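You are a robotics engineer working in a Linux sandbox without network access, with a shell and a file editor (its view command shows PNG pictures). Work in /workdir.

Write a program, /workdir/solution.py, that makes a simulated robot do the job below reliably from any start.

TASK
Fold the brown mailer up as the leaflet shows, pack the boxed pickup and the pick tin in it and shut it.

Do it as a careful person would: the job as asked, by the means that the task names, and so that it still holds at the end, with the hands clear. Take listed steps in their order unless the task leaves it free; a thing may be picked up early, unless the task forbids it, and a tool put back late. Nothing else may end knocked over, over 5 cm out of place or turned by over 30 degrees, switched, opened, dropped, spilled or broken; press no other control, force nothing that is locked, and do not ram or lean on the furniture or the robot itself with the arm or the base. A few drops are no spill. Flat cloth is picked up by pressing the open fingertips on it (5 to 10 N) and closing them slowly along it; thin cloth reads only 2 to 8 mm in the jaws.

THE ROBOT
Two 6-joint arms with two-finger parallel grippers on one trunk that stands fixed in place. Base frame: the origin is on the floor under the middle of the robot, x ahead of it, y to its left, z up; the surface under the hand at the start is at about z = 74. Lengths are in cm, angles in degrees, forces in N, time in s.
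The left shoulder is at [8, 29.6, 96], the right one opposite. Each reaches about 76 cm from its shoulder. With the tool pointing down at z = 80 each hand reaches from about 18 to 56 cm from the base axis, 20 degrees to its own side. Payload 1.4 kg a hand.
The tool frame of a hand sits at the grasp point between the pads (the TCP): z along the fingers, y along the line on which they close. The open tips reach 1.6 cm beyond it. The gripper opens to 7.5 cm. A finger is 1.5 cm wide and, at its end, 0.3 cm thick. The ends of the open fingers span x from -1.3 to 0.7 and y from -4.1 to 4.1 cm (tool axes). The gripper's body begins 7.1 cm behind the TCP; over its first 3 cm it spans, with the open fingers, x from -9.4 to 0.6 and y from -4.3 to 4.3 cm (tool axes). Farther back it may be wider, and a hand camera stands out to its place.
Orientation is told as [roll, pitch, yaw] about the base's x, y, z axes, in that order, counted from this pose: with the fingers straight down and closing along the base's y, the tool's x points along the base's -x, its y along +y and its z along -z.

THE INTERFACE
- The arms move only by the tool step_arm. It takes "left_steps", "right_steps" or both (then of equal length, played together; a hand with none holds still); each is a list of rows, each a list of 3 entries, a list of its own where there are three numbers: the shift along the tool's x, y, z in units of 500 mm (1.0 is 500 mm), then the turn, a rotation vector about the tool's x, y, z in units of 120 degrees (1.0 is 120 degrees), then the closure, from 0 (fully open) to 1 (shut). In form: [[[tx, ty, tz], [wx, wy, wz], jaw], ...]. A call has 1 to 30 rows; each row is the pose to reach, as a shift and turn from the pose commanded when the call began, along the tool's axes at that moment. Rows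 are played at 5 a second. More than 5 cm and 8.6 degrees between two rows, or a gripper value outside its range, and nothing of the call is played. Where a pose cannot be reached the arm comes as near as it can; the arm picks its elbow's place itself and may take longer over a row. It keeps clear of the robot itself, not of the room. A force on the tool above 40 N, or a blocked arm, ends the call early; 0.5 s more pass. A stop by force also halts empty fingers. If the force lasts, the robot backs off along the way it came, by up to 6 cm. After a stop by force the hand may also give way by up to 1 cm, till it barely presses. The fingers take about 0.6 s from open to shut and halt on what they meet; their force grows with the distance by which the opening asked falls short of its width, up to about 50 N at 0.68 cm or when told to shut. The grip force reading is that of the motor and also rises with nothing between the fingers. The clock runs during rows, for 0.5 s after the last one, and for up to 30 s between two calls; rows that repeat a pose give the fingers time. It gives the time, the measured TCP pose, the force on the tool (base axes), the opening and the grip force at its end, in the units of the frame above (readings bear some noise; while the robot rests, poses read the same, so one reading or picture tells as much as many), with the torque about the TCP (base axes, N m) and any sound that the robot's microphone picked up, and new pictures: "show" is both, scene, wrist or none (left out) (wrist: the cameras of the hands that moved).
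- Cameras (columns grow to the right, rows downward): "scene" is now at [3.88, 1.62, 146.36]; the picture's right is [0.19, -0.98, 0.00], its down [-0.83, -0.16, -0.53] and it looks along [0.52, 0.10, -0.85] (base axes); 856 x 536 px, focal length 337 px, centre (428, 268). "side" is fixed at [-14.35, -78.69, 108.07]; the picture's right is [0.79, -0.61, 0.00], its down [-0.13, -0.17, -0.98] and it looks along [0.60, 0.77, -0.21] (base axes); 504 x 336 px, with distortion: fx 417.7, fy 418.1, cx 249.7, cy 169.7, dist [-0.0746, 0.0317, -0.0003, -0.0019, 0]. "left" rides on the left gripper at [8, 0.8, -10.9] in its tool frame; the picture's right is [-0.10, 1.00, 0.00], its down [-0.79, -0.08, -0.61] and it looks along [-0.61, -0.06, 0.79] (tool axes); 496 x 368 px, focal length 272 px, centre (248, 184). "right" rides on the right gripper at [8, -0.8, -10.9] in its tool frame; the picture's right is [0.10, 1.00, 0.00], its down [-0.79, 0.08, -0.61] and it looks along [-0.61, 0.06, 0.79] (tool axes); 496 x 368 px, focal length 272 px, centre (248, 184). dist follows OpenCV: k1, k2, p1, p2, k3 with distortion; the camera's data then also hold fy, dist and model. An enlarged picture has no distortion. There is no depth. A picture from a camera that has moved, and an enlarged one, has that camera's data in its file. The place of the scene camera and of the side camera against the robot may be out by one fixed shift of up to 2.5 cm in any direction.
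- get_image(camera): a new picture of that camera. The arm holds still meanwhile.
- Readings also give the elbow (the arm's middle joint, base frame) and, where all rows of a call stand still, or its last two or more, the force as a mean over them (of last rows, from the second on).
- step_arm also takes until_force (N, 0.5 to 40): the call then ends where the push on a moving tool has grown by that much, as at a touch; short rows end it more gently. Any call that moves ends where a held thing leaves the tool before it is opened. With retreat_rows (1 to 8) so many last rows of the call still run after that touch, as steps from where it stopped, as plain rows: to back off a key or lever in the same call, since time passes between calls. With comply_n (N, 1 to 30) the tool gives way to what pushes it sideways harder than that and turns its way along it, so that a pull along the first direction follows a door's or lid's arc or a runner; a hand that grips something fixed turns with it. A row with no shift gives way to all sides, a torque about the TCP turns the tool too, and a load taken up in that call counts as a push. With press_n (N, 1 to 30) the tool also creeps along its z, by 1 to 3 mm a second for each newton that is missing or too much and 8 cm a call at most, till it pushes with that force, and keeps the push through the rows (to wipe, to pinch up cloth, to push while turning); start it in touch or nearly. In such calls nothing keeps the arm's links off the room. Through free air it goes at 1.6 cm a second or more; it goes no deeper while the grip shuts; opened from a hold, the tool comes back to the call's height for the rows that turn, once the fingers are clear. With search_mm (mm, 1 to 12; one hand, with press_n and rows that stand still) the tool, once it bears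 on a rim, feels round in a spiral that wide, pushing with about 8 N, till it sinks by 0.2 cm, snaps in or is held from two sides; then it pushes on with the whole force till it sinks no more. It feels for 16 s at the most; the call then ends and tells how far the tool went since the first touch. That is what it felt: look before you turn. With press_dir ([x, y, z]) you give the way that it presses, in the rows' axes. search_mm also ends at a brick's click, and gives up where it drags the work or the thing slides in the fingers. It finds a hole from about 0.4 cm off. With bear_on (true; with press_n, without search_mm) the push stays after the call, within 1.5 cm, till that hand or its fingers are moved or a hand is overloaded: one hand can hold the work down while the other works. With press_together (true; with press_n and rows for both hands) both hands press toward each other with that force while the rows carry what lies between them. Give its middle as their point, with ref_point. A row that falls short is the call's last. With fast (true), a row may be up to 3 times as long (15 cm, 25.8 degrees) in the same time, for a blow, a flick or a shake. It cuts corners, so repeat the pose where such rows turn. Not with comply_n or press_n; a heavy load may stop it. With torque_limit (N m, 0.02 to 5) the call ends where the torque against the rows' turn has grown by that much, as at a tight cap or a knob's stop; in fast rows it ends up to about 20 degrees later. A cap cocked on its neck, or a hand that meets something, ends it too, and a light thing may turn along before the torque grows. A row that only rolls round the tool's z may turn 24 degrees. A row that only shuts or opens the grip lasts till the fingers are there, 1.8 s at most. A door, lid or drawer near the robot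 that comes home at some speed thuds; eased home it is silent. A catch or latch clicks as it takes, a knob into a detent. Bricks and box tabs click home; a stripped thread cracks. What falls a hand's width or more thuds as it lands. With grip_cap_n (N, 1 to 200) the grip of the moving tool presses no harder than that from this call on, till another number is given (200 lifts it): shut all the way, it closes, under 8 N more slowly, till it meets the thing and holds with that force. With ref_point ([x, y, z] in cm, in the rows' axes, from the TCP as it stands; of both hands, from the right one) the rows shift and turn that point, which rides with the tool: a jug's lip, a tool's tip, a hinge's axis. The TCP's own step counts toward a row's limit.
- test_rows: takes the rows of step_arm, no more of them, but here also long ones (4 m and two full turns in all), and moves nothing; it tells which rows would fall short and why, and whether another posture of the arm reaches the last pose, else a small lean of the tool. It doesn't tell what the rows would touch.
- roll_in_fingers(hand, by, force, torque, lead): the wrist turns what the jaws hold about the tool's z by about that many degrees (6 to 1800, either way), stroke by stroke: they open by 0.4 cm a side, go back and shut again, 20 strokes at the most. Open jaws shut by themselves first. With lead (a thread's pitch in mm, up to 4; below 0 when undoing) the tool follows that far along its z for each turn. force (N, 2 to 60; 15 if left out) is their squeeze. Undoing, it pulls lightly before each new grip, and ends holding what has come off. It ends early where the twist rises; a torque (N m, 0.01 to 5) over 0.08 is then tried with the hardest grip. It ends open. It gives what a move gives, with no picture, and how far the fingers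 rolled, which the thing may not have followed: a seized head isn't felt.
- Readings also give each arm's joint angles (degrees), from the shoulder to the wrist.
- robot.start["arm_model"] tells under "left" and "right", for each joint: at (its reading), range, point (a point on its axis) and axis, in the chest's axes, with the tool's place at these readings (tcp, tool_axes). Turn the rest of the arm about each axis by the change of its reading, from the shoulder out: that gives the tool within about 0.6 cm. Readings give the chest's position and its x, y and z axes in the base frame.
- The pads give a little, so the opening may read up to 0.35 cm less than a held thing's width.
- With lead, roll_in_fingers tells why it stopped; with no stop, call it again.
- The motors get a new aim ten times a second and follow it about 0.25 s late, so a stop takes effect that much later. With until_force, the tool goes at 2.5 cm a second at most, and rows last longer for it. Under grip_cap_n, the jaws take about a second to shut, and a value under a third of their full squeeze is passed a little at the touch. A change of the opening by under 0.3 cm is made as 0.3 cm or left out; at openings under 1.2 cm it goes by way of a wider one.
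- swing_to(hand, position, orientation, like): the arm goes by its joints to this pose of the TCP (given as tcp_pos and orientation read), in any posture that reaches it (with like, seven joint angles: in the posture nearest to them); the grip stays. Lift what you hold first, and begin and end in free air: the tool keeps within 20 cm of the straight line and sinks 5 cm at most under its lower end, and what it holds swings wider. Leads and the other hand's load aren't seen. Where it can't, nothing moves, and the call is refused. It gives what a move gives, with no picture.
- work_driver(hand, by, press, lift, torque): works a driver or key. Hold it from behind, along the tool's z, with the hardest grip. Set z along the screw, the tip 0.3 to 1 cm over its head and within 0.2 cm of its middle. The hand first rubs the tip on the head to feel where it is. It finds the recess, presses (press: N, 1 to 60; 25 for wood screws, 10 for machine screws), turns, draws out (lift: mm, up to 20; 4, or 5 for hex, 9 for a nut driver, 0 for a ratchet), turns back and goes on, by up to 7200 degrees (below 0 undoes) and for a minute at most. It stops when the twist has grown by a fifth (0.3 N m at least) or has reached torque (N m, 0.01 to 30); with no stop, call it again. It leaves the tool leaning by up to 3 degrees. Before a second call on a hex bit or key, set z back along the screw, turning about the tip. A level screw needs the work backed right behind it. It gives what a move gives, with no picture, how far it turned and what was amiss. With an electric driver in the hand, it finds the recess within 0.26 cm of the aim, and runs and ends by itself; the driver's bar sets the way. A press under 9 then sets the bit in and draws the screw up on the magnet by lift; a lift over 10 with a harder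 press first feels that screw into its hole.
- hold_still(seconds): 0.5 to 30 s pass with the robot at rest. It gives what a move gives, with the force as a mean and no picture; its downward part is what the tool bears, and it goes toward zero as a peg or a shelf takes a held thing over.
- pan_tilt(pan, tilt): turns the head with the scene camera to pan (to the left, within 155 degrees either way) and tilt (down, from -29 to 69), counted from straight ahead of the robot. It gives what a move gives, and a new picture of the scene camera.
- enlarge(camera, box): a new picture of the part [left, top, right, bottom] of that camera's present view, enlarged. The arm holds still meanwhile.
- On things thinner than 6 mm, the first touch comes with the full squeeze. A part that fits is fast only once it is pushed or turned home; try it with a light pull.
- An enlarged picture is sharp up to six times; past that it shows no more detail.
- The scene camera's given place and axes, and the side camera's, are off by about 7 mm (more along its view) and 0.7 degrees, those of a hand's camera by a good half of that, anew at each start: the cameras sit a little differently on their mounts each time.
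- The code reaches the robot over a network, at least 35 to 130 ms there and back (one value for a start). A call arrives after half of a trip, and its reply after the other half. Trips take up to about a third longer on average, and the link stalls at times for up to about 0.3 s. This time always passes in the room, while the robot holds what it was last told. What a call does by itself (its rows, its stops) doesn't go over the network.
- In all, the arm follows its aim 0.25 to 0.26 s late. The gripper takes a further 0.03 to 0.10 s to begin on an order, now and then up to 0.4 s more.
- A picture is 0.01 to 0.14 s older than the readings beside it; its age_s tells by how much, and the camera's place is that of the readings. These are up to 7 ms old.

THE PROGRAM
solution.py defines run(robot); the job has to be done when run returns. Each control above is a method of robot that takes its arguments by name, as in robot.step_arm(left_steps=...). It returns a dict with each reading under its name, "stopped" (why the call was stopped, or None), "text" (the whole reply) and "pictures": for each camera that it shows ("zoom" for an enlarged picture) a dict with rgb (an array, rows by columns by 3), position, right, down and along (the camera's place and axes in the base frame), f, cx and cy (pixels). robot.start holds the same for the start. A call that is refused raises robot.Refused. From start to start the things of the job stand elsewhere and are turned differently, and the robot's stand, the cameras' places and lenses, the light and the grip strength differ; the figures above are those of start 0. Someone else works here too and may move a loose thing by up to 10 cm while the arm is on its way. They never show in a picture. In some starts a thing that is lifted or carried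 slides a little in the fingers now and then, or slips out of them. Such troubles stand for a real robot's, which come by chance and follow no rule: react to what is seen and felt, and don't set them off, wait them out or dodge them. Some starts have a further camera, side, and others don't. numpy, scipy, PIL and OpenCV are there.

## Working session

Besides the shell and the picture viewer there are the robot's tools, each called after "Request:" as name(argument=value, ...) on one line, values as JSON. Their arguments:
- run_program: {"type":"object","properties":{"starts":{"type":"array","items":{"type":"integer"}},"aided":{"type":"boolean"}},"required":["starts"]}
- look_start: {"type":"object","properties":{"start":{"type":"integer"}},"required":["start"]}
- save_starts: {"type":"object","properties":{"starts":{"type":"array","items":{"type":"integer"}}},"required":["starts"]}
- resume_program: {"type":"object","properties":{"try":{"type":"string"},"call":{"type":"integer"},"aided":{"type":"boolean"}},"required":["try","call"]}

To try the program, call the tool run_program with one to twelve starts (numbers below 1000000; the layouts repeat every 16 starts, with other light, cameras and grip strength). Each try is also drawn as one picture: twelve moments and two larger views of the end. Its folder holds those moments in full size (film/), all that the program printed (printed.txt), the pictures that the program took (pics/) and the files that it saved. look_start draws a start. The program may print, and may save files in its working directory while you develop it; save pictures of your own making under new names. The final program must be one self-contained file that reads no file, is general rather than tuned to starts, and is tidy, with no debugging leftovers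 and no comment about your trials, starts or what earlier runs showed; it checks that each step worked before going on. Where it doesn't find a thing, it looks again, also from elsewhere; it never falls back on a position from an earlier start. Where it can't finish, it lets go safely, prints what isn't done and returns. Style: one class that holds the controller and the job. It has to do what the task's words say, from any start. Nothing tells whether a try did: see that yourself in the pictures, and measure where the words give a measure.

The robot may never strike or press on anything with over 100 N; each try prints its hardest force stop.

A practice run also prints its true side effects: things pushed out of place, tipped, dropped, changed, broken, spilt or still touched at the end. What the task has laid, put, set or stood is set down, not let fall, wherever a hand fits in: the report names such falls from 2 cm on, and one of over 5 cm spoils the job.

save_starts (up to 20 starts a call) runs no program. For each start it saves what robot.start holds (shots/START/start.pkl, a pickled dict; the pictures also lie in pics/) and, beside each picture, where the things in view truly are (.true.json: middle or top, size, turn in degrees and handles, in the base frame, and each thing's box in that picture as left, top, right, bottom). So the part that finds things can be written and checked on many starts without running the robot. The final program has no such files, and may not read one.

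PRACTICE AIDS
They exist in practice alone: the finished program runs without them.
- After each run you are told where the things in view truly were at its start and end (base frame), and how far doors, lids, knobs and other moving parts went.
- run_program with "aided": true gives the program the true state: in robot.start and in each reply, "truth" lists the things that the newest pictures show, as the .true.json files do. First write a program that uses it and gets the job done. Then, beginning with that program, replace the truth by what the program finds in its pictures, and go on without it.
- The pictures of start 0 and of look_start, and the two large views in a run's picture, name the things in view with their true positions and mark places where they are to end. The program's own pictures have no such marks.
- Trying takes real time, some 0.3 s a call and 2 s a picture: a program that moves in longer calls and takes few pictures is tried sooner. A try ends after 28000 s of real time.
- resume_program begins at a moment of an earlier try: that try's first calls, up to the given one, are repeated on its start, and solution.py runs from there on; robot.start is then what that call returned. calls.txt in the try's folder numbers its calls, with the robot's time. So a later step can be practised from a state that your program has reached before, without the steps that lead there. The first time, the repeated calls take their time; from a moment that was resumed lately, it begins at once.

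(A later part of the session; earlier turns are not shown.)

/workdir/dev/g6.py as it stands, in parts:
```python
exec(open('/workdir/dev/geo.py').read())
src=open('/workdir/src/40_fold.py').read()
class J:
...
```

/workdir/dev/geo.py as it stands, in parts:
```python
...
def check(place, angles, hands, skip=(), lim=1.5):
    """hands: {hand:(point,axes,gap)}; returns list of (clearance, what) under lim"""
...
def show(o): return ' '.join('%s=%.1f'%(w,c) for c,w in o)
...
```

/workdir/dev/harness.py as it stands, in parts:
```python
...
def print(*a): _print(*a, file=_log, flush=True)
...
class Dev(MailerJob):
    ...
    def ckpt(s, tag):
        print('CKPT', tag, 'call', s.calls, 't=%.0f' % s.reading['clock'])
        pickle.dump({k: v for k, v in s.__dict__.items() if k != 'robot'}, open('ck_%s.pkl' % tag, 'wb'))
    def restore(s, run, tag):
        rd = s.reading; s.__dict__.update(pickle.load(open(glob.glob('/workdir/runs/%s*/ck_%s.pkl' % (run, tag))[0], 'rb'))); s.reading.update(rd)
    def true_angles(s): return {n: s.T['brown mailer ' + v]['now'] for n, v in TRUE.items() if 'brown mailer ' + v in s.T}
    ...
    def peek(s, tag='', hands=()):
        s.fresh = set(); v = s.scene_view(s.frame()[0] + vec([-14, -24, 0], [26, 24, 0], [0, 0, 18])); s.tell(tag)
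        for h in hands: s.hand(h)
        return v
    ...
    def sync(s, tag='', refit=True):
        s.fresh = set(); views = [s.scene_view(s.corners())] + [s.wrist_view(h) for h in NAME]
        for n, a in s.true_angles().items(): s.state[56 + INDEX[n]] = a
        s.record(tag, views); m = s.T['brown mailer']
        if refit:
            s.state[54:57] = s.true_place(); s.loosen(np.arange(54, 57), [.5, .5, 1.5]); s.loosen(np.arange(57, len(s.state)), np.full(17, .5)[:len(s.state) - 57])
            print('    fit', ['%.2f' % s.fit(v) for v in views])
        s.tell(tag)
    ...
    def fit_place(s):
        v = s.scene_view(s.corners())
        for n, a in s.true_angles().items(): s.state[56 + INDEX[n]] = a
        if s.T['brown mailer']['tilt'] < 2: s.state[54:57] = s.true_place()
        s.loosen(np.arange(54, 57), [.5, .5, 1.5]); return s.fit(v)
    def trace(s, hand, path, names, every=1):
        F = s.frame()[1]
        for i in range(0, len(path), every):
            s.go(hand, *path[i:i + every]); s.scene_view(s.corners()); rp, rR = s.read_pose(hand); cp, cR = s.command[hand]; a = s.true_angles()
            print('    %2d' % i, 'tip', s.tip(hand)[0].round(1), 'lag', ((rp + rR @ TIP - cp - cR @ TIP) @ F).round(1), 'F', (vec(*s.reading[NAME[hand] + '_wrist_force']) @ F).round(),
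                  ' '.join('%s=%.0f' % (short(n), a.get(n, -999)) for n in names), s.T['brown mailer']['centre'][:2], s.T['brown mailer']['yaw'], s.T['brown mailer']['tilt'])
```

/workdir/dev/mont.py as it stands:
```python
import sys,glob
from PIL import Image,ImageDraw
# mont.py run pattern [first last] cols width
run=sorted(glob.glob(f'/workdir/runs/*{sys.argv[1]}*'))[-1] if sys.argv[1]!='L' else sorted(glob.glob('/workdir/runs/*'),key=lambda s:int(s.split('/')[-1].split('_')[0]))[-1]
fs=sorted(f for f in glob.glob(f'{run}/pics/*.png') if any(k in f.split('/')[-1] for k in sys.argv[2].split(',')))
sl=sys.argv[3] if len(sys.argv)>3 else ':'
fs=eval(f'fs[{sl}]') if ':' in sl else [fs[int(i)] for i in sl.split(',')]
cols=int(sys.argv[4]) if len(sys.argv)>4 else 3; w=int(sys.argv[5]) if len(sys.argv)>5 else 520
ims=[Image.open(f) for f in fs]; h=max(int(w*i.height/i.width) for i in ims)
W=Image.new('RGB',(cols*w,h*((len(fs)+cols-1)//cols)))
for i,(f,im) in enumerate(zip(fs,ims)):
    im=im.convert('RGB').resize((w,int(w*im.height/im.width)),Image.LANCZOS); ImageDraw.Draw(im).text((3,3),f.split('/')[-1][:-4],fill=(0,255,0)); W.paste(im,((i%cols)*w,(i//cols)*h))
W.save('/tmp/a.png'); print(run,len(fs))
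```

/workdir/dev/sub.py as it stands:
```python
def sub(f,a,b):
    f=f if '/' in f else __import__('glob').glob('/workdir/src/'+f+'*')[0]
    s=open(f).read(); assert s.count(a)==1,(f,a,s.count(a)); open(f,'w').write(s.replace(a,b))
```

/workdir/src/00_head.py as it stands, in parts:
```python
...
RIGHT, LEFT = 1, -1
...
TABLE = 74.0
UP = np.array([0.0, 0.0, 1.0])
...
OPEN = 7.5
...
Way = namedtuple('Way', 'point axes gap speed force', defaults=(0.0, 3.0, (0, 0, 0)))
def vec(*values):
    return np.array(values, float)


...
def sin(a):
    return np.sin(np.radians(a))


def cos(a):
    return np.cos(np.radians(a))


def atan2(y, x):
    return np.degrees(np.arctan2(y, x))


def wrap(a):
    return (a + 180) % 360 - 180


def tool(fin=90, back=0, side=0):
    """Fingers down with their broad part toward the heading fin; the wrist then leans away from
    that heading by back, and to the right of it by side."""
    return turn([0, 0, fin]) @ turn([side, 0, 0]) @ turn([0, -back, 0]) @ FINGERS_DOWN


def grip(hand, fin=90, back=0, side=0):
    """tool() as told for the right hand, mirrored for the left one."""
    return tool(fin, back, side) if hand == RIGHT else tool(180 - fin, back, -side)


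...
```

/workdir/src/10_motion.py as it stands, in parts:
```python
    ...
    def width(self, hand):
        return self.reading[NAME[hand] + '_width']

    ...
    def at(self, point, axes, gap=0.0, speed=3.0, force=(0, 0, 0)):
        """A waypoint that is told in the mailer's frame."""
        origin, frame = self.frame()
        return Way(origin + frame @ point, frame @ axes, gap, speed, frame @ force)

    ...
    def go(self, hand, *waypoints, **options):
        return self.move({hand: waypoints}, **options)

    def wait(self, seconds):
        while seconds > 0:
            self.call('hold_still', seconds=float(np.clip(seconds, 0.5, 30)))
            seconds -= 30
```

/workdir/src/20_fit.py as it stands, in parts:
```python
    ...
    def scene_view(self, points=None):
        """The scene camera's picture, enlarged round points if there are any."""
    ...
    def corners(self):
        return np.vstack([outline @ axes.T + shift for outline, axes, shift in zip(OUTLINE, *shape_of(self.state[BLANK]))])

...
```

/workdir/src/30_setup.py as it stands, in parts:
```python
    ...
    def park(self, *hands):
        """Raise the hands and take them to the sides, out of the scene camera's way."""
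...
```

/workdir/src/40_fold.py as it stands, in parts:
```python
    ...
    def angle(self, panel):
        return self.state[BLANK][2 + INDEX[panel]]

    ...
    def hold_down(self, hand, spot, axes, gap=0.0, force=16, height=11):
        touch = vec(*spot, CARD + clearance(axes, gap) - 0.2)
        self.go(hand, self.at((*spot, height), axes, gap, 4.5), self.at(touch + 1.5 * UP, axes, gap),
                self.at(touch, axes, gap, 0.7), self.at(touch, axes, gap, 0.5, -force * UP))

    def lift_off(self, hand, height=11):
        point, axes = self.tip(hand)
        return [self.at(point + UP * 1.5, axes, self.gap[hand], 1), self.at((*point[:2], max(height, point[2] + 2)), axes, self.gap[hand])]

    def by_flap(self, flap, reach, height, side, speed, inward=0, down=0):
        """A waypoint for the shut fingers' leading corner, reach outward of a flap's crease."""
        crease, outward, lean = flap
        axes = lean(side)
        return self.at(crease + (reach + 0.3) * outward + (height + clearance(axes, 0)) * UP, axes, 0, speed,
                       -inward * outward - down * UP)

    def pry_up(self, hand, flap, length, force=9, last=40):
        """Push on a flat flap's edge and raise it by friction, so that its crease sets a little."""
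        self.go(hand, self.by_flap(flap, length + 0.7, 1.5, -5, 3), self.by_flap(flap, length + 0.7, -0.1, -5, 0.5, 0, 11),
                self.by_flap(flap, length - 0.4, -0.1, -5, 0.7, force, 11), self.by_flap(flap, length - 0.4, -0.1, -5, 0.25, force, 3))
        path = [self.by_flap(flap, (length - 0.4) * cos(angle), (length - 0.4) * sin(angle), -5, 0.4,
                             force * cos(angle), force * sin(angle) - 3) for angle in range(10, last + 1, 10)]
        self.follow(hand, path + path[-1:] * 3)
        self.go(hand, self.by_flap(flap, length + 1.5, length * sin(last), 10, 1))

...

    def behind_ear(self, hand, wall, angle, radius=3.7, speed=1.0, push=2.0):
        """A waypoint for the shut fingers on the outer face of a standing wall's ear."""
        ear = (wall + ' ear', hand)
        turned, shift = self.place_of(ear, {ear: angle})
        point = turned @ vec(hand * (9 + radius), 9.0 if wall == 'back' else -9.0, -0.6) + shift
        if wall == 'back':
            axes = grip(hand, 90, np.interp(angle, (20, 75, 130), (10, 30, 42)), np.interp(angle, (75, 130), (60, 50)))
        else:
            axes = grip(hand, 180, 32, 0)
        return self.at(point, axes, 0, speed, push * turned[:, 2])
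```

Request:
resume_program(try="015_start13", call=44, aided=true)

```text
start 13: the program ran to its end; ended at 309 s after 130 calls; force stops 0; side effects: none; picture: runs/037_start13/film.png
truly, at the start (base frame, cm): brown mailer middle [35.2, -3.3, 74.1], turned -79.0 degrees; boxed pickup middle [46.8, 24.4, 75.3], turned -12.0 degrees; brown mailer inside top [35.6, -3.2, 74.3], turned -79.0 degrees; pick tin middle [36.5, -35.6, 74.8], turned 139.0 degrees; brown mailer left outer wall middle [32.9, 9.3, 74.1], turned to -0.0 degrees (shut 90.0, open 0.0); brown mailer left wall top middle [32.2, 13.0, 74.1], turned to 0.0 degrees (shut 90.0, open 0.0); brown mailer left front ear middle [24.3, 6.4, 74.1], turned to -0.0 degrees (shut 90.0, open 0.0); brown mailer left inner wall middle [31.5, 16.6, 74.1], turned to 0.0 degrees (shut 90.0, open 0.0); brown mailer left back ear middle [41.9, 9.6, 74.1], turned to 0.0 degrees (shut 90.0, open 0.0); brown mailer front wall middle [26.3, -5.0, 74.1], turned to 0.0 degrees (shut 90.0, open 0.0); brown mailer back wall middle [44.2, -1.6, 74.1], turned to -0.0 degrees (shut 90.0, open 0.0); brown mailer right wall top middle [38.3, -19.6, 74.1], turned to 0.0 degrees (shut 90.0, open 0.0); brown mailer right inner wall middle [38.9, -23.3, 74.1], turned to 0.0 degrees (shut 90.0, open 0.0); brown mailer right front ear middle [28.5, -16.3, 74.1], turned to -0.0 degrees (shut 90.0, open 0.0); brown mailer right outer wall middle [37.6, -15.9, 74.1], turned to -0.0 degrees (shut 90.0, open 0.0); brown mailer left lid wing middle [51.0, 10.6, 74.1], turned to 0.0 degrees (shut 90.0, open 0.0)
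truly, at the end (base frame, cm): brown mailer middle [38.5, 0.4, 74.1], turned -86.0 degrees; boxed pickup middle [47.1, 24.3, 75.3], turned -10.0 degrees; brown mailer inside top [38.9, 0.4, 74.3], turned -86.0 degrees; pick tin middle [36.5, -35.6, 74.8], turned 139.0 degrees; brown mailer left inner wall middle [37.2, 20.7, 74.2], turned to 0.3 degrees (shut 90.0, open 0.0); brown mailer right inner wall middle [39.7, -19.9, 74.2], turned to 0.0 degrees (shut 90.0, open 0.0); brown mailer left wall top middle [37.4, 17.0, 74.2], turned to 0.7 degrees (shut 90.0, open 0.0); brown mailer right wall top middle [39.5, -16.2, 74.2], turned to 0.7 degrees (shut 90.0, open 0.0); brown mailer left front ear middle [31.5, 11.5, 77.4], turned to 0.8 degrees (shut 90.0, open 0.0); brown mailer right front ear middle [33.0, -11.5, 77.4], turned to 1.0 degrees (shut 90.0, open 0.0); brown mailer left outer wall middle [37.7, 13.2, 74.2], turned to 0.1 degrees (shut 90.0, open 0.0); brown mailer left lid wing middle [49.1, 11.8, 85.1], turned to -0.9 degrees (shut 90.0, open 0.0); brown mailer right outer wall middle [39.3, -12.4, 74.2], turned to 0.1 degrees (shut 90.0, open 0.0); brown mailer left back ear middle [43.0, 9.9, 78.3], turned to 85.1 degrees (shut 90.0, open 0.0); brown mailer right lid wing middle [49.9, -9.6, 85.4], turned to 13.1 degrees (shut 90.0, open 0.0); brown mailer right back ear middle [44.1, -8.6, 78.3], turned to 82.3 degrees (shut 90.0, open 0.0)
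truly, parts that move: brown mailer left outer wall turns from 90 (shut) to 0 (open) degrees: -0 at the start, -0 to 2.3 on the way, 0.1 at the end; brown mailer left wall top turns from 90 (shut) to 0 (open) degrees: 0 at the start, -0.4 to 0.7 on the way, 0.7 at the end; brown mailer left front ear turns from 90 (shut) to 0 (open) degrees: -0 at the start, -0.3 to 10.7 on the way, 0.8 at the end; brown mailer left inner wall turns from 90 (shut) to 0 (open) degrees: 0 at the start, 0 to 0.4 on the way, 0.3 at the end; brown mailer left back ear turns from 90 (shut) to 0 (open) degrees: 0 at the start, -6.8 to 145.1 on the way, 85.1 at the end; brown mailer front wall turns from 90 (shut) to 0 (open) degrees: 0 at the start, 0 to 134.3 on the way, 79.3 at the end; brown mailer back wall turns from 90 (shut) to 0 (open) degrees: -0 at the start, -0.1 to 93.5 on the way, 60.7 at the end; brown mailer right wall top turns from 90 (shut) to 0 (open) degrees: 0 at the start, 0 to 0.8 on the way, 0.7 at the end
```

```bash
cd /workdir; dev/l; python3 dev/mont.py L zoom -36::3 4 400
```

```text
== runs/037_start13
    fit ['0.93', '0.97', '0.98']
P1         t=59 [32.5, 1.5, 74.1] -91.0 0 
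pried      t=77 [32.5, 1.5, 74.2] -91.0 0 Rw=11
in         t=90 [32.2, 1.7, 74.6] -90.0 4 front=4 back=2 Rw=28 Ro=1 Lo=1
     right tip [ 9.18 18.38  2.95] lag [ 0.18 -0.17 -0.32] rot [-0.3 -0.   0. ] F [ 0.7  1.  -2.5] w 0.0
down       t=106 [32.0, 1.7, 75.6] -90.0 15 front=15 Rw=14 Ro=3 Lo=2
free       t=108 [32.0, 2.1, 75.6] -91.0 13 front=18 Rw=14 Lo=1
held       t=113 [32.2, 1.9, 74.1] -90.0 0 front=18 back=15 lid=6 Rw=29
     left tip [ 3.72 -2.05  0.24] lag [2.62 2.42 1.72] rot [ 5.6 -5.5 -0.7] F [-0.6 -0.9 16.8] w 0.0
A          t=117 [32.2, 1.9, 74.1] -90.0 0 front=18 back=93 lid=7 Rw=16
rest       t=124 [32.2, 1.9, 74.1] -90.0 0 front=18 back=55 lid=2 Rw=14
B          t=135 [31.8, 2.5, 74.2] -91.0 0 front=18 back?=52 lid=19 Rbe=-3 Rw=13 Lbe=-4 Lw=-1
     right tip [ 5.84 -5.02  7.51] lag [-0.16  0.33  0.2 ] rot [ 1.2  0.8 -0.1] F [3.1 1.  4.3] w 0.0
    fit ['0.84', '0.82', '0.68']
B          t=156 [31.7, 2.7, 74.1] -91.0 0 front?=18 back?=81 lid?=6 Rbe=-1 Rw=13 Lfe=1 Lbe=-1 Lw=-1
    fit ['0.46', '0.56', '0.52']
slid       t=170 [37.3, 0.2, 74.2] -89.0 0 front?=18 back?=81 lid?=6 Rbe=-1 Rw=13 Lfe=1 Lbe=-1 Lw=-1
CKPT slid call 100 t=170
hold       t=176 [37.3, 0.2, 74.1] -89.0 0 front=19 back=75 lid=5 Rbe=-1 Rw?=13 Lfe=1 Lbe=-1 Lw=-1
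     left tip [-1.88  1.72  0.18] lag [2.59 2.08 2.  ] rot [ 4.6 -6.5 -1.1] F [-3.8 -1.2 22.5] w 0.0
over       t=187 [38.1, 0.1, 74.1] -87.0 0 front=134 back=75 lid=5 Rbe=-1 Rw?=13 Lbe=-1 Lw=-1
     right tip [ 1.96 -1.82  3.74] lag [-0.36 -0.36  0.02] rot [-0.7  1.   0.5] F [-0.  -3.2  5. ] w 0.0
     left tip [-1.98  2.23  0.15] lag [2.48 2.6  1.97] rot [ 5.8 -6.  -0.7] F [-3.3  0.5 20.8] w 0.0
    fit ['0.81', '0.76', '0.69']
front      t=208 [37.8, 0.3, 74.1] -87.0 0 front?=79 back?=75 lid?=5 Rbe=-1 Rw=13 Lbe=-1 Lw=-1
CKPT front call 114 t=208
hold       t=214 [37.8, 0.3, 74.1] -87.0 0 front=79 back=75 lid=5 Rbe=-1 Rw?=13 Lbe=-1 Lw=-1
     left tip [-4.38 -1.5   0.13] lag [1.32 1.13 1.17] rot [ 2.3 -2.8  0.2] F [-1.2 -2.3 25.5] w 0.0
by         t=218 [37.8, 0.3, 74.1] -87.0 0 front=79 back=75 lid?=5 Rw=13 Lbe=-1 Lw?=-1
     right tip [12.34  8.04  2.92] lag [ 0.04 -0.19 -0.  ] rot [-0.   0.1  0.2] F [ 1.5  3.9 -1.7] w 0.0
     0 tip [12.3  4.7  3.8] lag [ 0.2  0.3 -0.2] F [-0.  4. -2.] Rbe=32 back=82 lid=5 [37.8, 0.3] -87.0 0
     3 tip [10.1  2.9  4.2] lag [ 0.2  0.1 -0.2] F [ 1.  1. -2.] Rbe=77 back=82 lid=5 [37.8, 0.3] -87.0 0
     6 tip [7.4 3.3 4.4] lag [ 0.3 -0.2 -0.2] F [ 1.  2. -3.] Rbe=117 back=72 lid=5 [37.8, 0.3] -87.0 0
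     9 tip [6.  4.8 4.4] lag [ 0.1 -0.1  0.1] F [ 2. -2.  2.] Rbe=140 back=62 lid=5 [37.8, 0.3] -87.0 0
rest       t=233 [37.8, 0.3, 74.1] -87.0 0 front=79 back=62 lid?=5 Rbe=82 Rw=13 Lbe=-1 Lw?=-1
by         t=239 [37.8, 0.3, 74.1] -87.0 0 front=79 back=62 lid?=5 Rbe=82 Rw?=13 Lbe=-1 Lw?=-1
     right tip [12.38 -8.02  3.21] lag [ 0.04 -0.05  0.09] rot [-0.1  0.4  0.1] F [ 1.8 -2.6  1.1] w 0.0
     0 tip [12.2 -4.6  3.9] lag [ 0.3 -0.9 -0.2] F [ 1. -2. -0.] Rfe=11 front=100 lid=5 [37.8, 0.3] -87.0 0
     3 tip [10.5 -4.5  4.1] lag [ 0.9 -2.1 -0.2] F [ 3. -6.  0.] Rfe=11 front=105 lid=5 [37.8, 0.4] -87.0 0
     6 tip [ 7.8 -4.9  4. ] lag [ 0.8 -1.5 -0.1] F [ 5. -7.  4.] Rfe=10 front=105 lid=5 [37.8, 0.4] -86.0 0
     9 tip [ 6.3 -5.8  3.6] lag [ 0.4 -0.7 -0.1] F [1. 1. 1.] Rfe=10 front=102 lid=5 [37.8, 0.4] -86.0 0
rest       t=254 [38.1, 0.5, 74.1] -84.0 0 front=102 back=62 lid?=5 Rfe=4 Rbe=82 Rw?=13 Lbe=-1 Lw?=-1
    fit ['0.73', '0.71', '0.65']
ears       t=260 [38.1, 0.5, 74.1] -84.0 0 front?=79 back?=62 lid?=5 Rfe=1 Rbe=82 Rw=13 Lbe=-1 Lw=-1
CKPT ears1 call 150 t=260
hold       t=266 [38.1, 0.5, 74.1] -84.0 0 front=79 back=62 lid=5 Rfe=1 Rbe=82 Rw=13 Lbe=-1 Lw?=-1
     right tip [ 4.3  -1.65  0.12] lag [-1.11  0.92  1.26] rot [ 1.5  2.4 -0.2] F [ 1.5 -1.6 25.7] w 0.0
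by         t=270 [38.1, 0.5, 74.1] -84.0 0 front=79 back=62 lid?=5 Rfe=1 Rbe=82 Rw?=13 Lbe=-1 Lw=-1
     left tip [-12.4    8.58   2.25] lag [-0.1  -0.21 -0.04] rot [-0.  -0.2 -0. ] F [-0.3  1.9 -2.5] w 0.0
     0 tip [-6.   5.6  4.3] lag [-0.  -0.1  0. ] F [-3. -2.  2.] Lbe=145 back=58 lid=5 [38.1, 0.5] -84.0 0
rest       t=283 [38.1, 0.5, 74.1] -84.0 0 front=79 back=60 lid?=5 Rfe=1 Rbe=82 Rw?=13 Lbe=85 Lw=-1
by         t=289 [38.1, 0.5, 74.1] -84.0 0 front=79 back=60 lid?=5 Rfe=1 Rbe=82 Rw?=13 Lbe=85 Lw?=-1
     left tip [-12.4   -8.1    3.11] lag [-0.08 -0.13 -0.01] rot [-0.2  0.1 -0.4] F [-0.6 -0.9  0.2] w 0.0
     0 tip [-6.3 -5.7  3.6] lag [-0.5 -0.8 -0.2] F [-2. -2.  0.] Lfe=11 front=101 lid=5 [38.3, 0.5] -85.0 0
rest       t=302 [38.5, 0.4, 74.1] -86.0 0 front=103 back=60 lid?=5 Rfe=1 Rbe=82 Rw?=13 Lfe=5 Lbe=85 Lw?=-1
    fit ['0.77', '0.69', '0.72']
ears       t=308 [38.5, 0.4, 74.1] -86.0 0 front?=79 back?=61 lid?=5 Rfe=1 Rbe=82 Rw=13 Lfe=1 Lbe=85 Lw=-1
CKPT ears-1 call 174 t=308
/workdir/runs/037_start13 12
```

View /tmp/a.png

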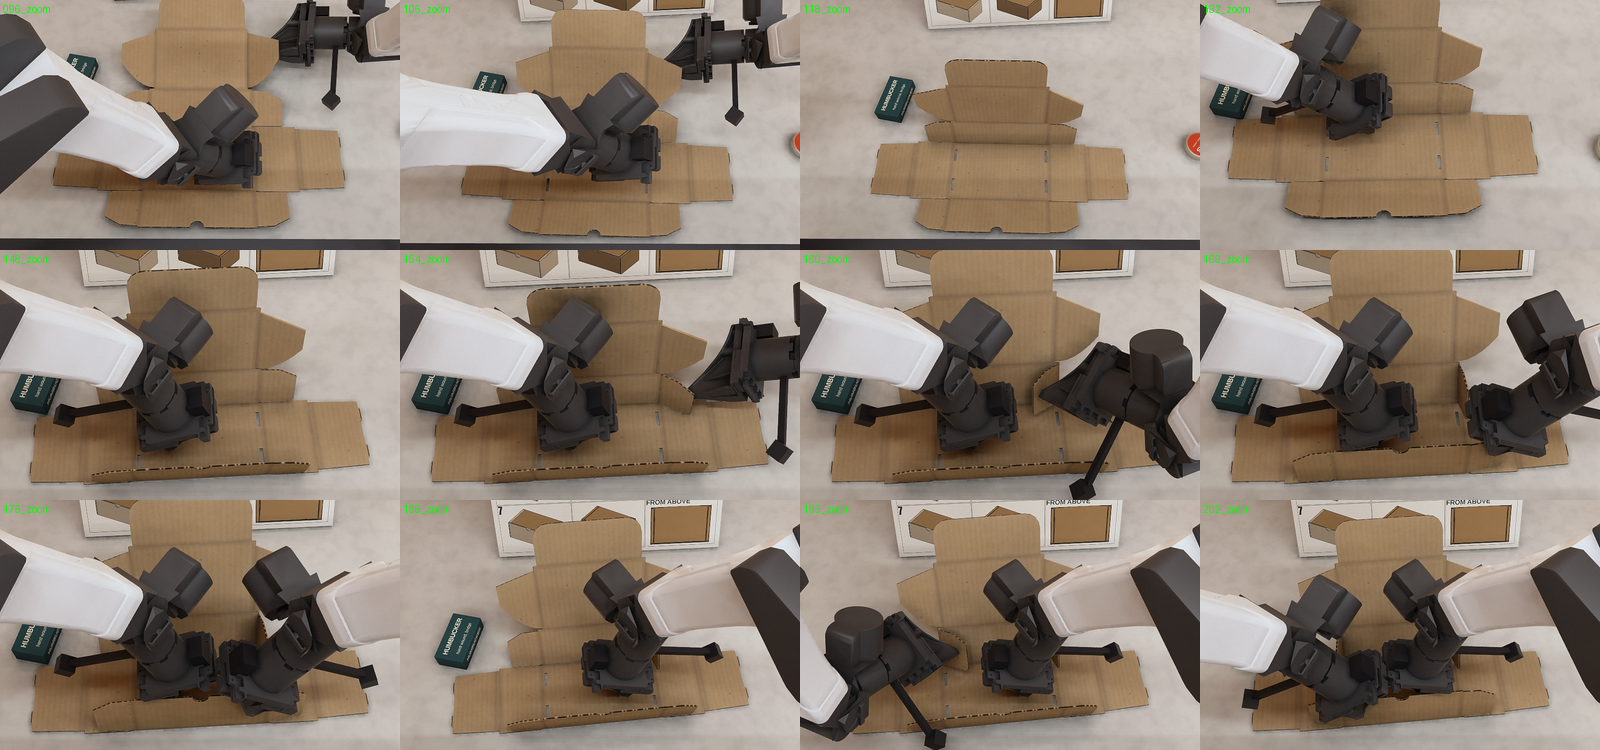

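```bash
cd /workdir
cat > dev/e20.py <<'E'
def run(robot):
    d=Dev(robot); d.restore('037','front'); h=RIGHT
    d.hold_down(-h,(-18.5*h,0),grip(-h,180,38,0),7.5,22); d.fit_place()
    A=grip(h,180,30,-15)
    def ang(n):
        d.scene_view(d.corners()); return '%.1f'%d.true_angles()[n]
    for wall,sg,r in (('front',-1,5.3),('back',1,5.5)):
        def w(a,sp=1): return d.at(vec(0,sg*(5.64+r*cos(a))-sg*.7,r*sin(a)),grip(h,180,30,(10 if sg<0 else -25)),0,sp)
        d.go(h,d.at((0,0,12),A),w(100,2))
        for a in (76,71,66,61,56,46):
            d.go(h,w(a)); x=ang(wall); F=vec(*d.reading['right_wrist_force'])[0]; d.go(h,w(92)); y=ang(wall)
            d.go(h,w(a)); d.wait(6); z=ang(wall); d.go(h,w(92)); print(wall,a,'pushed',x,'rest',y,'pushed',z,'rest after dwell',ang(wall),d.T['brown mailer']['yaw'])
        d.wait(20); print('later',ang(wall))
        d.go(h,*d.lift_off(h))
E
dev/mk e20
```

```text
(no output)
```

Request:
resume_program(try="037_start13", call=114, aided=true)

```text
start 13: the program ran to its end; ended at 406 s after 118 calls; force stops 0; side effects: spares box left inner is still touched; picture: runs/038_start13/film.png
truly, at the start (base frame, cm): brown mailer middle [35.2, -3.3, 74.1], turned -79.0 degrees; boxed pickup middle [46.8, 24.4, 75.3], turned -12.0 degrees; brown mailer inside top [35.6, -3.2, 74.3], turned -79.0 degrees; pick tin middle [36.5, -35.6, 74.8], turned 139.0 degrees; brown mailer left outer wall middle [32.9, 9.3, 74.1], turned to -0.0 degrees (shut 90.0, open 0.0); brown mailer left wall top middle [32.2, 13.0, 74.1], turned to 0.0 degrees (shut 90.0, open 0.0); brown mailer left front ear middle [24.3, 6.4, 74.1], turned to -0.0 degrees (shut 90.0, open 0.0); brown mailer left inner wall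 middle [31.5, 16.6, 74.1], turned to 0.0 degrees (shut 90.0, open 0.0); brown mailer left back ear middle [41.9, 9.6, 74.1], turned to 0.0 degrees (shut 90.0, open 0.0); brown mailer front wall middle [26.3, -5.0, 74.1], turned to 0.0 degrees (shut 90.0, open 0.0); brown mailer back wall middle [44.2, -1.6, 74.1], turned to -0.0 degrees (shut 90.0, open 0.0); brown mailer right wall top middle [38.3, -19.6, 74.1], turned to 0.0 degrees (shut 90.0, open 0.0); brown mailer right inner wall middle [38.9, -23.3, 74.1], turned to 0.0 degrees (shut 90.0, open 0.0); brown mailer right front ear middle [28.5, -16.3, 74.1], turned to -0.0 degrees (shut 90.0, open 0.0); brown mailer right outer wall middle [37.6, -15.9, 74.1], turned to -0.0 degrees (shut 90.0, open 0.0); brown mailer left lid wing middle [51.0, 10.6, 74.1], turned to 0.0 degrees (shut 90.0, open 0.0)
truly, at the end (base frame, cm): brown mailer middle [37.8, 0.3, 74.2], turned -87.0 degrees; boxed pickup middle [46.9, 24.4, 75.3], turned -12.0 degrees; brown mailer inside top [38.2, 0.4, 74.3], turned -87.0 degrees; pick tin middle [36.5, -35.6, 74.8], turned 139.0 degrees; brown mailer left inner wall middle [36.6, 20.6, 74.1], turned to 0.3 degrees (shut 90.0, open 0.0); brown mailer left wall top middle [36.8, 16.9, 74.1], turned to -0.3 degrees (shut 90.0, open 0.0); brown mailer left outer wall middle [37.0, 13.1, 74.1], turned to -0.0 degrees (shut 90.0, open 0.0); brown mailer lid middle [49.2, 1.0, 85.1], turned to 5.3 degrees (shut 90.0, open 0.0); brown mailer back wall middle [45.2, 0.8, 77.1], turned to 59.6 degrees (shut 90.0, open 0.0); brown mailer left front ear middle [30.0, 11.4, 77.1], turned to -0.2 degrees (shut 90.0, open 0.0); brown mailer left back ear middle [44.4, 12.3, 77.0], turned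 to -1.1 degrees (shut 90.0, open 0.0); brown mailer right lid wing middle [49.3, -9.7, 85.3], turned to 13.1 degrees (shut 90.0, open 0.0); brown mailer tuck flap middle [52.8, 1.2, 92.8], turned to 0.0 degrees (shut 90.0, open 0.0); brown mailer left lid wing middle [48.6, 11.8, 85.0], turned to -0.9 degrees (shut 90.0, open 0.0); brown mailer front wall middle [30.6, -0.1, 77.2], turned to 63.5 degrees (shut 90.0, open 0.0); brown mailer right back ear middle [45.8, -10.7, 77.0], turned to -1.1 degrees (shut 90.0, open 0.0)
truly, parts that move: brown mailer left outer wall turns from 90 (shut) to 0 (open) degrees: -0 at the start, -0 to 2.3 on the way, -0 at the end; brown mailer left wall top turns from 90 (shut) to 0 (open) degrees: 0 at the start, -0.4 to 0.2 on the way, -0.3 at the end; brown mailer left front ear turns from 90 (shut) to 0 (open) degrees: -0 at the start, -0.2 to 1 on the way, -0.2 at the end; brown mailer left inner wall turns from 90 (shut) to 0 (open) degrees: 0 at the start, 0 to 0.4 on the way, 0.3 at the end; brown mailer left back ear turns from 90 (shut) to 0 (open) degrees: 0 at the start, -6.8 to 0 on the way, -1.1 at the end; brown mailer front wall turns from 90 (shut) to 0 (open) degrees: 0 at the start, 0 to 134.3 on the way, 63.5 at the end; brown mailer back wall turns from 90 (shut) to 0 (open) degrees: -0 at the start, -0.1 to 93.5 on the way, 59.6 at the end; brown mailer right wall top turns from 90 (shut) to 0 (open) degrees: 0 at the start, 0 to 0.2 on the way, 0.1 at the end
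```

```bash
cd /workdir; dev/l
```

```text
== runs/038_start13
front 76 pushed 78.4 rest 78.3 pushed 77.1 rest after dwell 77.1 -87.0
front 71 pushed 72.0 rest 72.0 pushed 71.5 rest after dwell 71.5 -87.0
front 66 pushed 68.2 rest 68.2 pushed 66.7 rest after dwell 66.7 -87.0
front 61 pushed 63.2 rest 63.4 pushed 62.7 rest after dwell 63.4 -87.0
front 56 pushed 57.9 rest 63.4 pushed 58.4 rest after dwell 63.4 -87.0
front 46 pushed 47.8 rest 63.4 pushed 48.2 rest after dwell 63.4 -87.0
later 63.4
back 76 pushed 74.8 rest 74.8 pushed 74.8 rest after dwell 74.8 -87.0
back 71 pushed 74.2 rest 73.9 pushed 73.5 rest after dwell 73.5 -87.0
back 66 pushed 70.2 rest 69.9 pushed 68.3 rest after dwell 68.3 -87.0
back 61 pushed 64.0 rest 63.9 pushed 63.1 rest after dwell 63.1 -87.0
back 56 pushed 58.2 rest 59.5 pushed 58.0 rest after dwell 59.5 -87.0
back 46 pushed 47.4 rest 59.6 pushed 47.4 rest after dwell 59.6 -87.0
later 59.6
```

```bash
cd /workdir
python3 - <<'E'
s=open('src/40_fold.py').read(); s=s[:s.index("    def behind_ear")]
s+='''    def behind_ear(self, hand, wall, angle, radius=3.9, speed=1.0, push=2.0):
        """A waypoint for the shut fingers low on the outer face of a standing wall's ear."""
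        toward = 1 if wall == 'front' else -1
        along, onward = vec(hand * cos(angle), toward * sin(angle), 0), vec(-hand * sin(angle), toward * cos(angle), 0)
        lean = 90 - self.angle(wall)
        point = vec(9 * hand, -toward * (5.64 + 2 * sin(lean)), 2.1 + radius * sin(angle) * sin(lean)) + radius * along - 0.6 * onward
        if wall == 'back':
            axes = grip(hand, 90, np.interp(angle, (20, 75, 130), (5, 28, 42)), np.interp(angle, (75, 130), (60, 50)))
        else:
            axes = grip(hand, 180, 40, np.interp(angle, (30, 110), (-18, 0)))
        return self.at(point, axes, 0, speed, push * onward)

    def astride(self, hand, outer, inner, speed=1.0, back=28, ahead=-0.5, force=(0, 0, 0)):
        """A waypoint for the open jaws by their two fingertips, each told as (outward, height)."""
        outer, inner = vec(*outer), vec(*inner)
        middle, across = (outer + inner) / 2, inner - outer
        return self.at((hand * middle[0], ahead, middle[1]), grip(hand, 90, back, atan2(across[1], -across[0])),
                       np.linalg.norm(across), speed, force)
'''
open('src/40_fold.py','w').write(s)
E
cat > dev/e21.py <<'E'
def run(robot):
    d=Dev(robot); d.restore('037','front')
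    for h in (RIGHT,LEFT):
        d.hold_down(-h,(-4*h,-1),grip(-h,180,20,0),0,20,13); d.fit_place()
        for wall in ('back','front'):
            ear=(wall+' ear',h); w=d.behind_ear(h,wall,-22,7,3,0)
            d.go(h,w._replace(point=w.point+vec(0,-3*h,9),speed=4.5),w,d.behind_ear(h,wall,-25,push=0))
            path=[d.behind_ear(h,wall,a) for a in range(5,156,15)]
            d.trace(h,path,[ear,wall,'lid',('wing',h)],3 if h==RIGHT else 11); d.wait(6)
            d.go(h,*[d.behind_ear(h,wall,a,push=0) for a in (140,120,100,80,65)])
            w=d.behind_ear(h,wall,65,push=0,speed=3); d.go(h,w._replace(point=w.point+vec(0,-7*h,5))); d.peek('rest')
        d.go(h,*d.lift_off(h,13)); d.go(-h,*d.lift_off(-h,13)); d.park(); d.sync('ears'); d.ckpt('ears%d'%h)
E
dev/mk e21
cat > dev/g8.py <<'E'
exec(open('/workdir/dev/geo.py').read())
src=open('/workdir/src/40_fold.py').read()
class J:
    def at(s,p,a,g=0,*k): return (np.array(p,float),a,g)
exec('class K(J):\n'+src); k=K(); h=RIGHT
A={'back':80,'front':82,('wing',1):8}
for s in (1,-1): A['back ear',s]=A['front ear',s]=90
for hold in (((-4,-1,.4),(180,20,0)),((-4.5,-1,.4),(180,28,0)),((-5,0,.4),(90,30,15)),((-18.5,0,.4),(180,38,0))):
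  print(hold)
  for a,z in ((40,4),(80,4),(120,3.5),(150,2.8),(180,2.4)):
    inner=vec(8.8,7.0)+4.5*vec(-sin(a),cos(a))+.3*vec(cos(a),sin(a)); w=k.astride(h,(9.6,z),inner)
    B={**A,('outer',h):90,('top',h):a/2,('inner',h):a/2}
    print('  ',a,'%.1f'%w[2],show(check((37.5,0,-90),B,{h:w,-h:(vec(*hold[0]),grip(-h,*hold[1]),0)},[(h,(n,h)) for n in ('outer','top','inner','front ear','back ear')],1.5)))
E
python3 dev/g8.py
```

```text
((-4, -1, 0.4), (180, 20, 0))
   40 7.5 
   80 6.6 L:Ri/finger=0.2 hands:tip/finger=0.5
   120 5.1 hands:finger/finger=0.3
   150 3.3 hands:finger/finger=0.8
   180 1.1 
((-4.5, -1, 0.4), (180, 28, 0))
   40 7.5 L:Lfe/finger=0.3 L:Lbe/finger=0.7 L:front/body=1.4
   80 6.6 L:Lfe/finger=0.3 L:Lbe/finger=0.7 L:front/body=1.4
   120 5.1 L:Lfe/finger=0.3 L:Lbe/finger=0.7 L:front/body=1.4
   150 3.3 L:Lfe/finger=0.3 L:Lbe/finger=0.7 L:front/body=1.4
   180 1.1 L:Lfe/finger=0.3 L:Lbe/finger=0.7 L:front/body=1.4
((-5, 0, 0.4), (90, 30, 15))
   40 7.5 L:Lfe/finger=-0.1 L:Lbe/finger=0.6 L:front/body=1.3
   80 6.6 L:Lfe/finger=-0.1 L:Lbe/finger=0.6 L:front/body=1.3
   120 5.1 L:Lfe/finger=-0.1 L:Lbe/finger=0.6 L:front/body=1.3
   150 3.3 L:Lfe/finger=-0.1 L:Lbe/finger=0.6 L:front/body=1.3
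   180 1.1 L:Lfe/finger=-0.1 L:Lbe/finger=0.6 L:front/body=1.3
((-18.5, 0, 0.4), (180, 38, 0))
   40 7.5 
   80 6.6 
   120 5.1 
   150 3.3 
   180 1.1 
```

Request:
resume_program(try="037_start13", call=114, aided=true)

```text
start 13: the program ran to its end; ended at 273 s after 38 calls; force stops 1, the hardest at 40 N; side effects: spares box is still touched; order pickup is still touched; picture: runs/039_start13/film.png
truly, at the start (base frame, cm): brown mailer middle [35.2, -3.3, 74.1], turned -79.0 degrees; boxed pickup middle [46.8, 24.4, 75.3], turned -12.0 degrees; brown mailer inside top [35.6, -3.2, 74.3], turned -79.0 degrees; pick tin middle [36.5, -35.6, 74.8], turned 139.0 degrees; brown mailer left outer wall middle [32.9, 9.3, 74.1], turned to -0.0 degrees (shut 90.0, open 0.0); brown mailer left wall top middle [32.2, 13.0, 74.1], turned to 0.0 degrees (shut 90.0, open 0.0); brown mailer left front ear middle [24.3, 6.4, 74.1], turned to -0.0 degrees (shut 90.0, open 0.0); brown mailer left inner wall middle [31.5, 16.6, 74.1], turned to 0.0 degrees (shut 90.0, open 0.0); brown mailer left back ear middle [41.9, 9.6, 74.1], turned to 0.0 degrees (shut 90.0, open 0.0); brown mailer front wall middle [26.3, -5.0, 74.1], turned to 0.0 degrees (shut 90.0, open 0.0); brown mailer back wall middle [44.2, -1.6, 74.1], turned to -0.0 degrees (shut 90.0, open 0.0); brown mailer right wall top middle [38.3, -19.6, 74.1], turned to 0.0 degrees (shut 90.0, open 0.0); brown mailer right inner wall middle [38.9, -23.3, 74.1], turned to 0.0 degrees (shut 90.0, open 0.0); brown mailer right front ear middle [28.5, -16.3, 74.1], turned to -0.0 degrees (shut 90.0, open 0.0); brown mailer right outer wall middle [37.6, -15.9, 74.1], turned to -0.0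 degrees (shut 90.0, open 0.0); brown mailer left lid wing middle [51.0, 10.6, 74.1], turned to 0.0 degrees (shut 90.0, open 0.0)
truly, at the end (base frame, cm): brown mailer middle [37.7, 0.4, 74.1], turned -87.0 degrees; boxed pickup middle [46.9, 24.3, 75.3], turned -11.0 degrees; brown mailer inside top [38.1, 0.4, 74.3], turned -87.0 degrees; pick tin middle [36.5, -35.6, 74.8], turned 139.0 degrees; brown mailer right front ear middle [33.9, -8.8, 78.1], turned to 90.7 degrees (shut 90.0, open 0.0); brown mailer left back ear middle [44.3, 12.3, 77.0], turned to -1.1 degrees (shut 90.0, open 0.0); brown mailer front wall middle [31.0, 0.0, 77.4], turned to 70.3 degrees (shut 90.0, open 0.0); brown mailer right back ear middle [43.3, -8.5, 78.3], turned to 86.3 degrees (shut 90.0, open 0.0); brown mailer right outer wall middle [38.5, -12.4, 74.1], turned to 0.0 degrees (shut 90.0, open 0.0); brown mailer back wall middle [45.0, 0.8, 77.2], turned to 61.9 degrees (shut 90.0, open 0.0); brown mailer left wall top middle [36.8, 16.9, 74.2], turned to 0.2 degrees (shut 90.0, open 0.0); brown mailer left inner wall middle [36.5, 20.7, 74.2], turned to 0.2 degrees (shut 90.0, open 0.0); brown mailer left lid wing middle [48.2, 11.8, 85.3], turned to -0.9 degrees (shut 90.0, open 0.0); brown mailer left outer wall middle [37.0, 13.2, 74.2], turned to 0.0 degrees (shut 90.0, open 0.0); brown mailer right wall top middle [38.7, -16.2, 74.2], turned to 0.1 degrees (shut 90.0, open 0.0); brown mailer lid middle [48.8, 1.0, 85.3], turned to 5.2 degrees (shut 90.0, open 0.0)
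truly, parts that move: brown mailer left outer wall turns from 90 (shut) to 0 (open) degrees: -0 at the start, -0 to -0 on the way, 0 at the end; brown mailer left wall top turns from 90 (shut) to 0 (open) degrees: 0 at the start, 0 to 0.2 on the way, 0.2 at the end; brown mailer left front ear turns from 90 (shut) to 0 (open) degrees: -0 at the start, -0.2 to -0 on the way, -0.2 at the end; brown mailer left inner wall turns from 90 (shut) to 0 (open) degrees: 0 at the start, 0 to 0.2 on the way, 0.2 at the end; brown mailer left back ear turns from 90 (shut) to 0 (open) degrees: 0 at the start, -1.2 to 0 on the way, -1.1 at the end; brown mailer front wall turns from 90 (shut) to 0 (open) degrees: 0 at the start, 0 to 89 on the way, 70.3 at the end; brown mailer back wall turns from 90 (shut) to 0 (open) degrees: -0 at the start, -0 to 81 on the way, 61.9 at the end; brown mailer right wall top turns from 90 (shut) to 0 (open) degrees: 0 at the start, 0 to 0.1 on the way, 0.1 at the end
```

```bash
cd /workdir; dev/l
```

```text
== runs/039_start13
     0 tip [12.5  4.2  2.6] lag [ 0.2  0.3 -0.2] F [ 1.  4. -3.] Rbe=36 back=81 lid=5 Rw=13 [37.8, 0.3] -87.0 0
     3 tip [10.1  2.2  3.1] lag [ 0.1  0.1 -0.2] F [ 1.  1. -1.] Rbe=78 back=81 lid=5 Rw=13 [37.8, 0.3] -87.0 0
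     6 tip [7.2 2.7 3.1] lag [ 0.2 -0.2 -0.3] F [ 2.  1. -2.] Rbe=119 back=75 lid=5 Rw=13 [37.8, 0.3] -87.0 0
     9 tip [5.7 4.5 3.1] lag [ 0.  -0.   0.1] F [ 2. -2.  3.] Rbe=147 back=62 lid=5 Rw=13 [37.8, 0.3] -87.0 0
rest       t=235 [37.8, 0.3, 74.1] -87.0 0 front=79 back=62 lid?=5 Rbe=86 Rw=13 Lbe=-1 Lw?=-1
     0 tip [12.5 -4.4  2.4] lag [ 0.3 -0.9 -0.5] F [ 1. -5.  0.] Rfe=27 front=89 lid=5 Rw=13 [37.8, 0.3] -87.0 0
     3 tip [10.2 -2.   3. ] lag [ 0.5  0.  -0.2] F [ 2. -4.  1.] Rfe=81 front=83 lid=5 Rw=13 [37.8, 0.3] -87.0 0
     6 tip [ 7.1 -2.7  2.8] lag [0.2 0.2 0. ] F [1. 2. 0.] Rfe=125 front=73 lid=5 Rw=13 [37.8, 0.3] -87.0 0
     9 tip [ 5.7 -4.3  2.4] lag [0.1 0.3 0. ] F [ 1.  2. -0.] Rfe=154 front=71 lid=5 Rw=13 [37.8, 0.3] -87.0 0
rest       t=257 [37.8, 0.3, 74.1] -87.0 0 front=70 back=62 lid?=5 Rfe=91 Rbe=86 Rw?=13 Lbe=-1 Lw?=-1
    fit ['0.72', '0.67', '0.58']
ears       t=264 [37.7, 0.4, 74.1] -87.0 0 front?=70 back?=62 lid?=5 Rfe=91 Rbe=86 Rw=13 Lbe=-1 Lw=-1
CKPT ears1 call 148 t=264
STOP 151 stopped in row 13 (left hand): the force on the tool passed its limit at 40 N (the readings are from after the stop); the commanded pose is now the measured one
abort      t=273 [37.7, 0.4, 74.1] -87.0 0 front=70 back=62 lid=5 Rfe=91 Rbe=86 Rw?=13 Lbe=-1 Lw=-1
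     right tip [ 4.03 -0.99  0.46] lag [-1.49  1.3   1.57] rot [ 2.3  3.3 -0.1] F [0.3 0.6 7.4] w 0.0
     left tip [-15.64   9.76   2.13] lag [ 22.    15.74 -17.13] rot [ -0.6 -50.1  17.2] F [-0.2  2.1  0.9] w 0.0
```

```bash
cd /workdir
python3 - <<'E'
exec(open('dev/sub.py').read())
sub('40',"for angle in range(10, last + 1, 10)]","for angle in np.linspace(0, last, 5)[1:]]")
s=open('dev/harness.py').read()
s+='''    def shove(s, h, name, goal):
        t=s.T[name]; c=vec(*t['centre']); fin=wrap(t['yaw']-(45 if h==RIGHT else -45)); fin=(fin+90)%180-90+(45 if h==RIGHT else -45); A=tool(fin); c[2]=TABLE+.8; g=vec(*goal,TABLE+.9)
        s.go(h,Way(c+10*UP,A,OPEN,4.5),Way(c,A,OPEN,2)); s.go(h,*[Way(c,A,0)]*3,grip_cap_n=15); print('w',s.width(h))
        s.go(h,Way(c+1.5*UP,A,0,1),Way(g+1.5*UP,A,0,3),Way(g,A,0,.7)); s.go(h,Way(g,A,OPEN),Way(g,A,OPEN),Way(g+10*UP,A,OPEN),grip_cap_n=200); s.park(h)
'''
open('dev/harness.py','w').write(s)
E
cat > dev/e22.py <<'E'
def run(robot):
    d=Dev(robot); d.restore('039','ears1'); d.shove(LEFT,'boxed pickup',(40,44))
    for h in (LEFT,):
        d.hold_down(-h,(-4*h,-1),grip(-h,180,20,0),0,20,13); d.fit_place()
        for wall in ('back','front'):
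            ear=(wall+' ear',h); w=d.behind_ear(h,wall,-22,7,3,0)
            d.go(h,w._replace(point=w.point+vec(0,-3*h,9),speed=4.5),w,d.behind_ear(h,wall,-25,push=0))
            path=[d.behind_ear(h,wall,a) for a in range(5,156,15)]
            d.trace(h,path,[ear,wall,'lid',('wing',h)],11); d.wait(6)
            d.go(h,*[d.behind_ear(h,wall,a,push=0) for a in (140,120,100,80,65)])
            w=d.behind_ear(h,wall,65,push=0,speed=3); d.go(h,w._replace(point=w.point+vec(0,-7*h,5))); d.peek('rest')
        d.go(h,*d.lift_off(h,13)); d.go(-h,*d.lift_off(-h,13)); d.park(); d.sync('ears'); d.ckpt('ears')
    h=RIGHT; N=[(n,h) for n in ('outer','top','inner','front ear','back ear')]+['front','back']
    d.hold_down(-h,(-4.3*h,-1),grip(-h,180,23,0),0,20,13); d.fit_place()
    flap=(vec(9.33*h,0,0),vec(h,0,0),lambda sd:grip(h,90,15,sd))
    d.go(h,d.by_flap(flap,15,9,0,4.5)); d.pry_up(h,flap,14.25,6,16); d.peek('pried')
    P=lambda x,z,sd,b=15,sp=1:d.at((h*x,-.5,z),grip(h,90,b,sd),0,sp)
    d.go(h,d.by_flap(flap,15.5,1.5,40,2),d.by_flap(flap,15.2,.1,40,.7),d.by_flap(flap,12.7,.1,48,.7))
    d.trace(h,[P(21.3,4,50),P(19.5,6.5,55),P(17,6,62),P(14.5,4.5,65,20),P(12,4,65,25),P(9.8,4,65,28)],N); d.ckpt('up')
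    path=[d.astride(h,(9.6,4),(9.6-g*cos(65),4+g*sin(65))) for g in (3,5,7.3)]
    for a,z in ((55,4),(80,4),(100,4),(120,3.5),(135,3.2),(150,2.8),(165,2.5),(180,2.4)):
        path.append(d.astride(h,(9.6,z),vec(8.8,7.0)+4.5*vec(-sin(a),cos(a))+.3*vec(cos(a),sin(a))))
    d.trace(h,path,N)
    w=path[-1]; d.go(h,w._replace(gap=0),w._replace(gap=0),grip_cap_n=30); d.peek('pinch',(h,))
    d.go(h,w._replace(gap=4),w._replace(gap=4)); d.peek('open')
    d.go(h,*d.lift_off(h,13)); d.go(-h,*d.lift_off(-h,13)); d.park(); d.sync('side'); d.ckpt('side')
E
dev/mk e22
```

```text
(no output)
```

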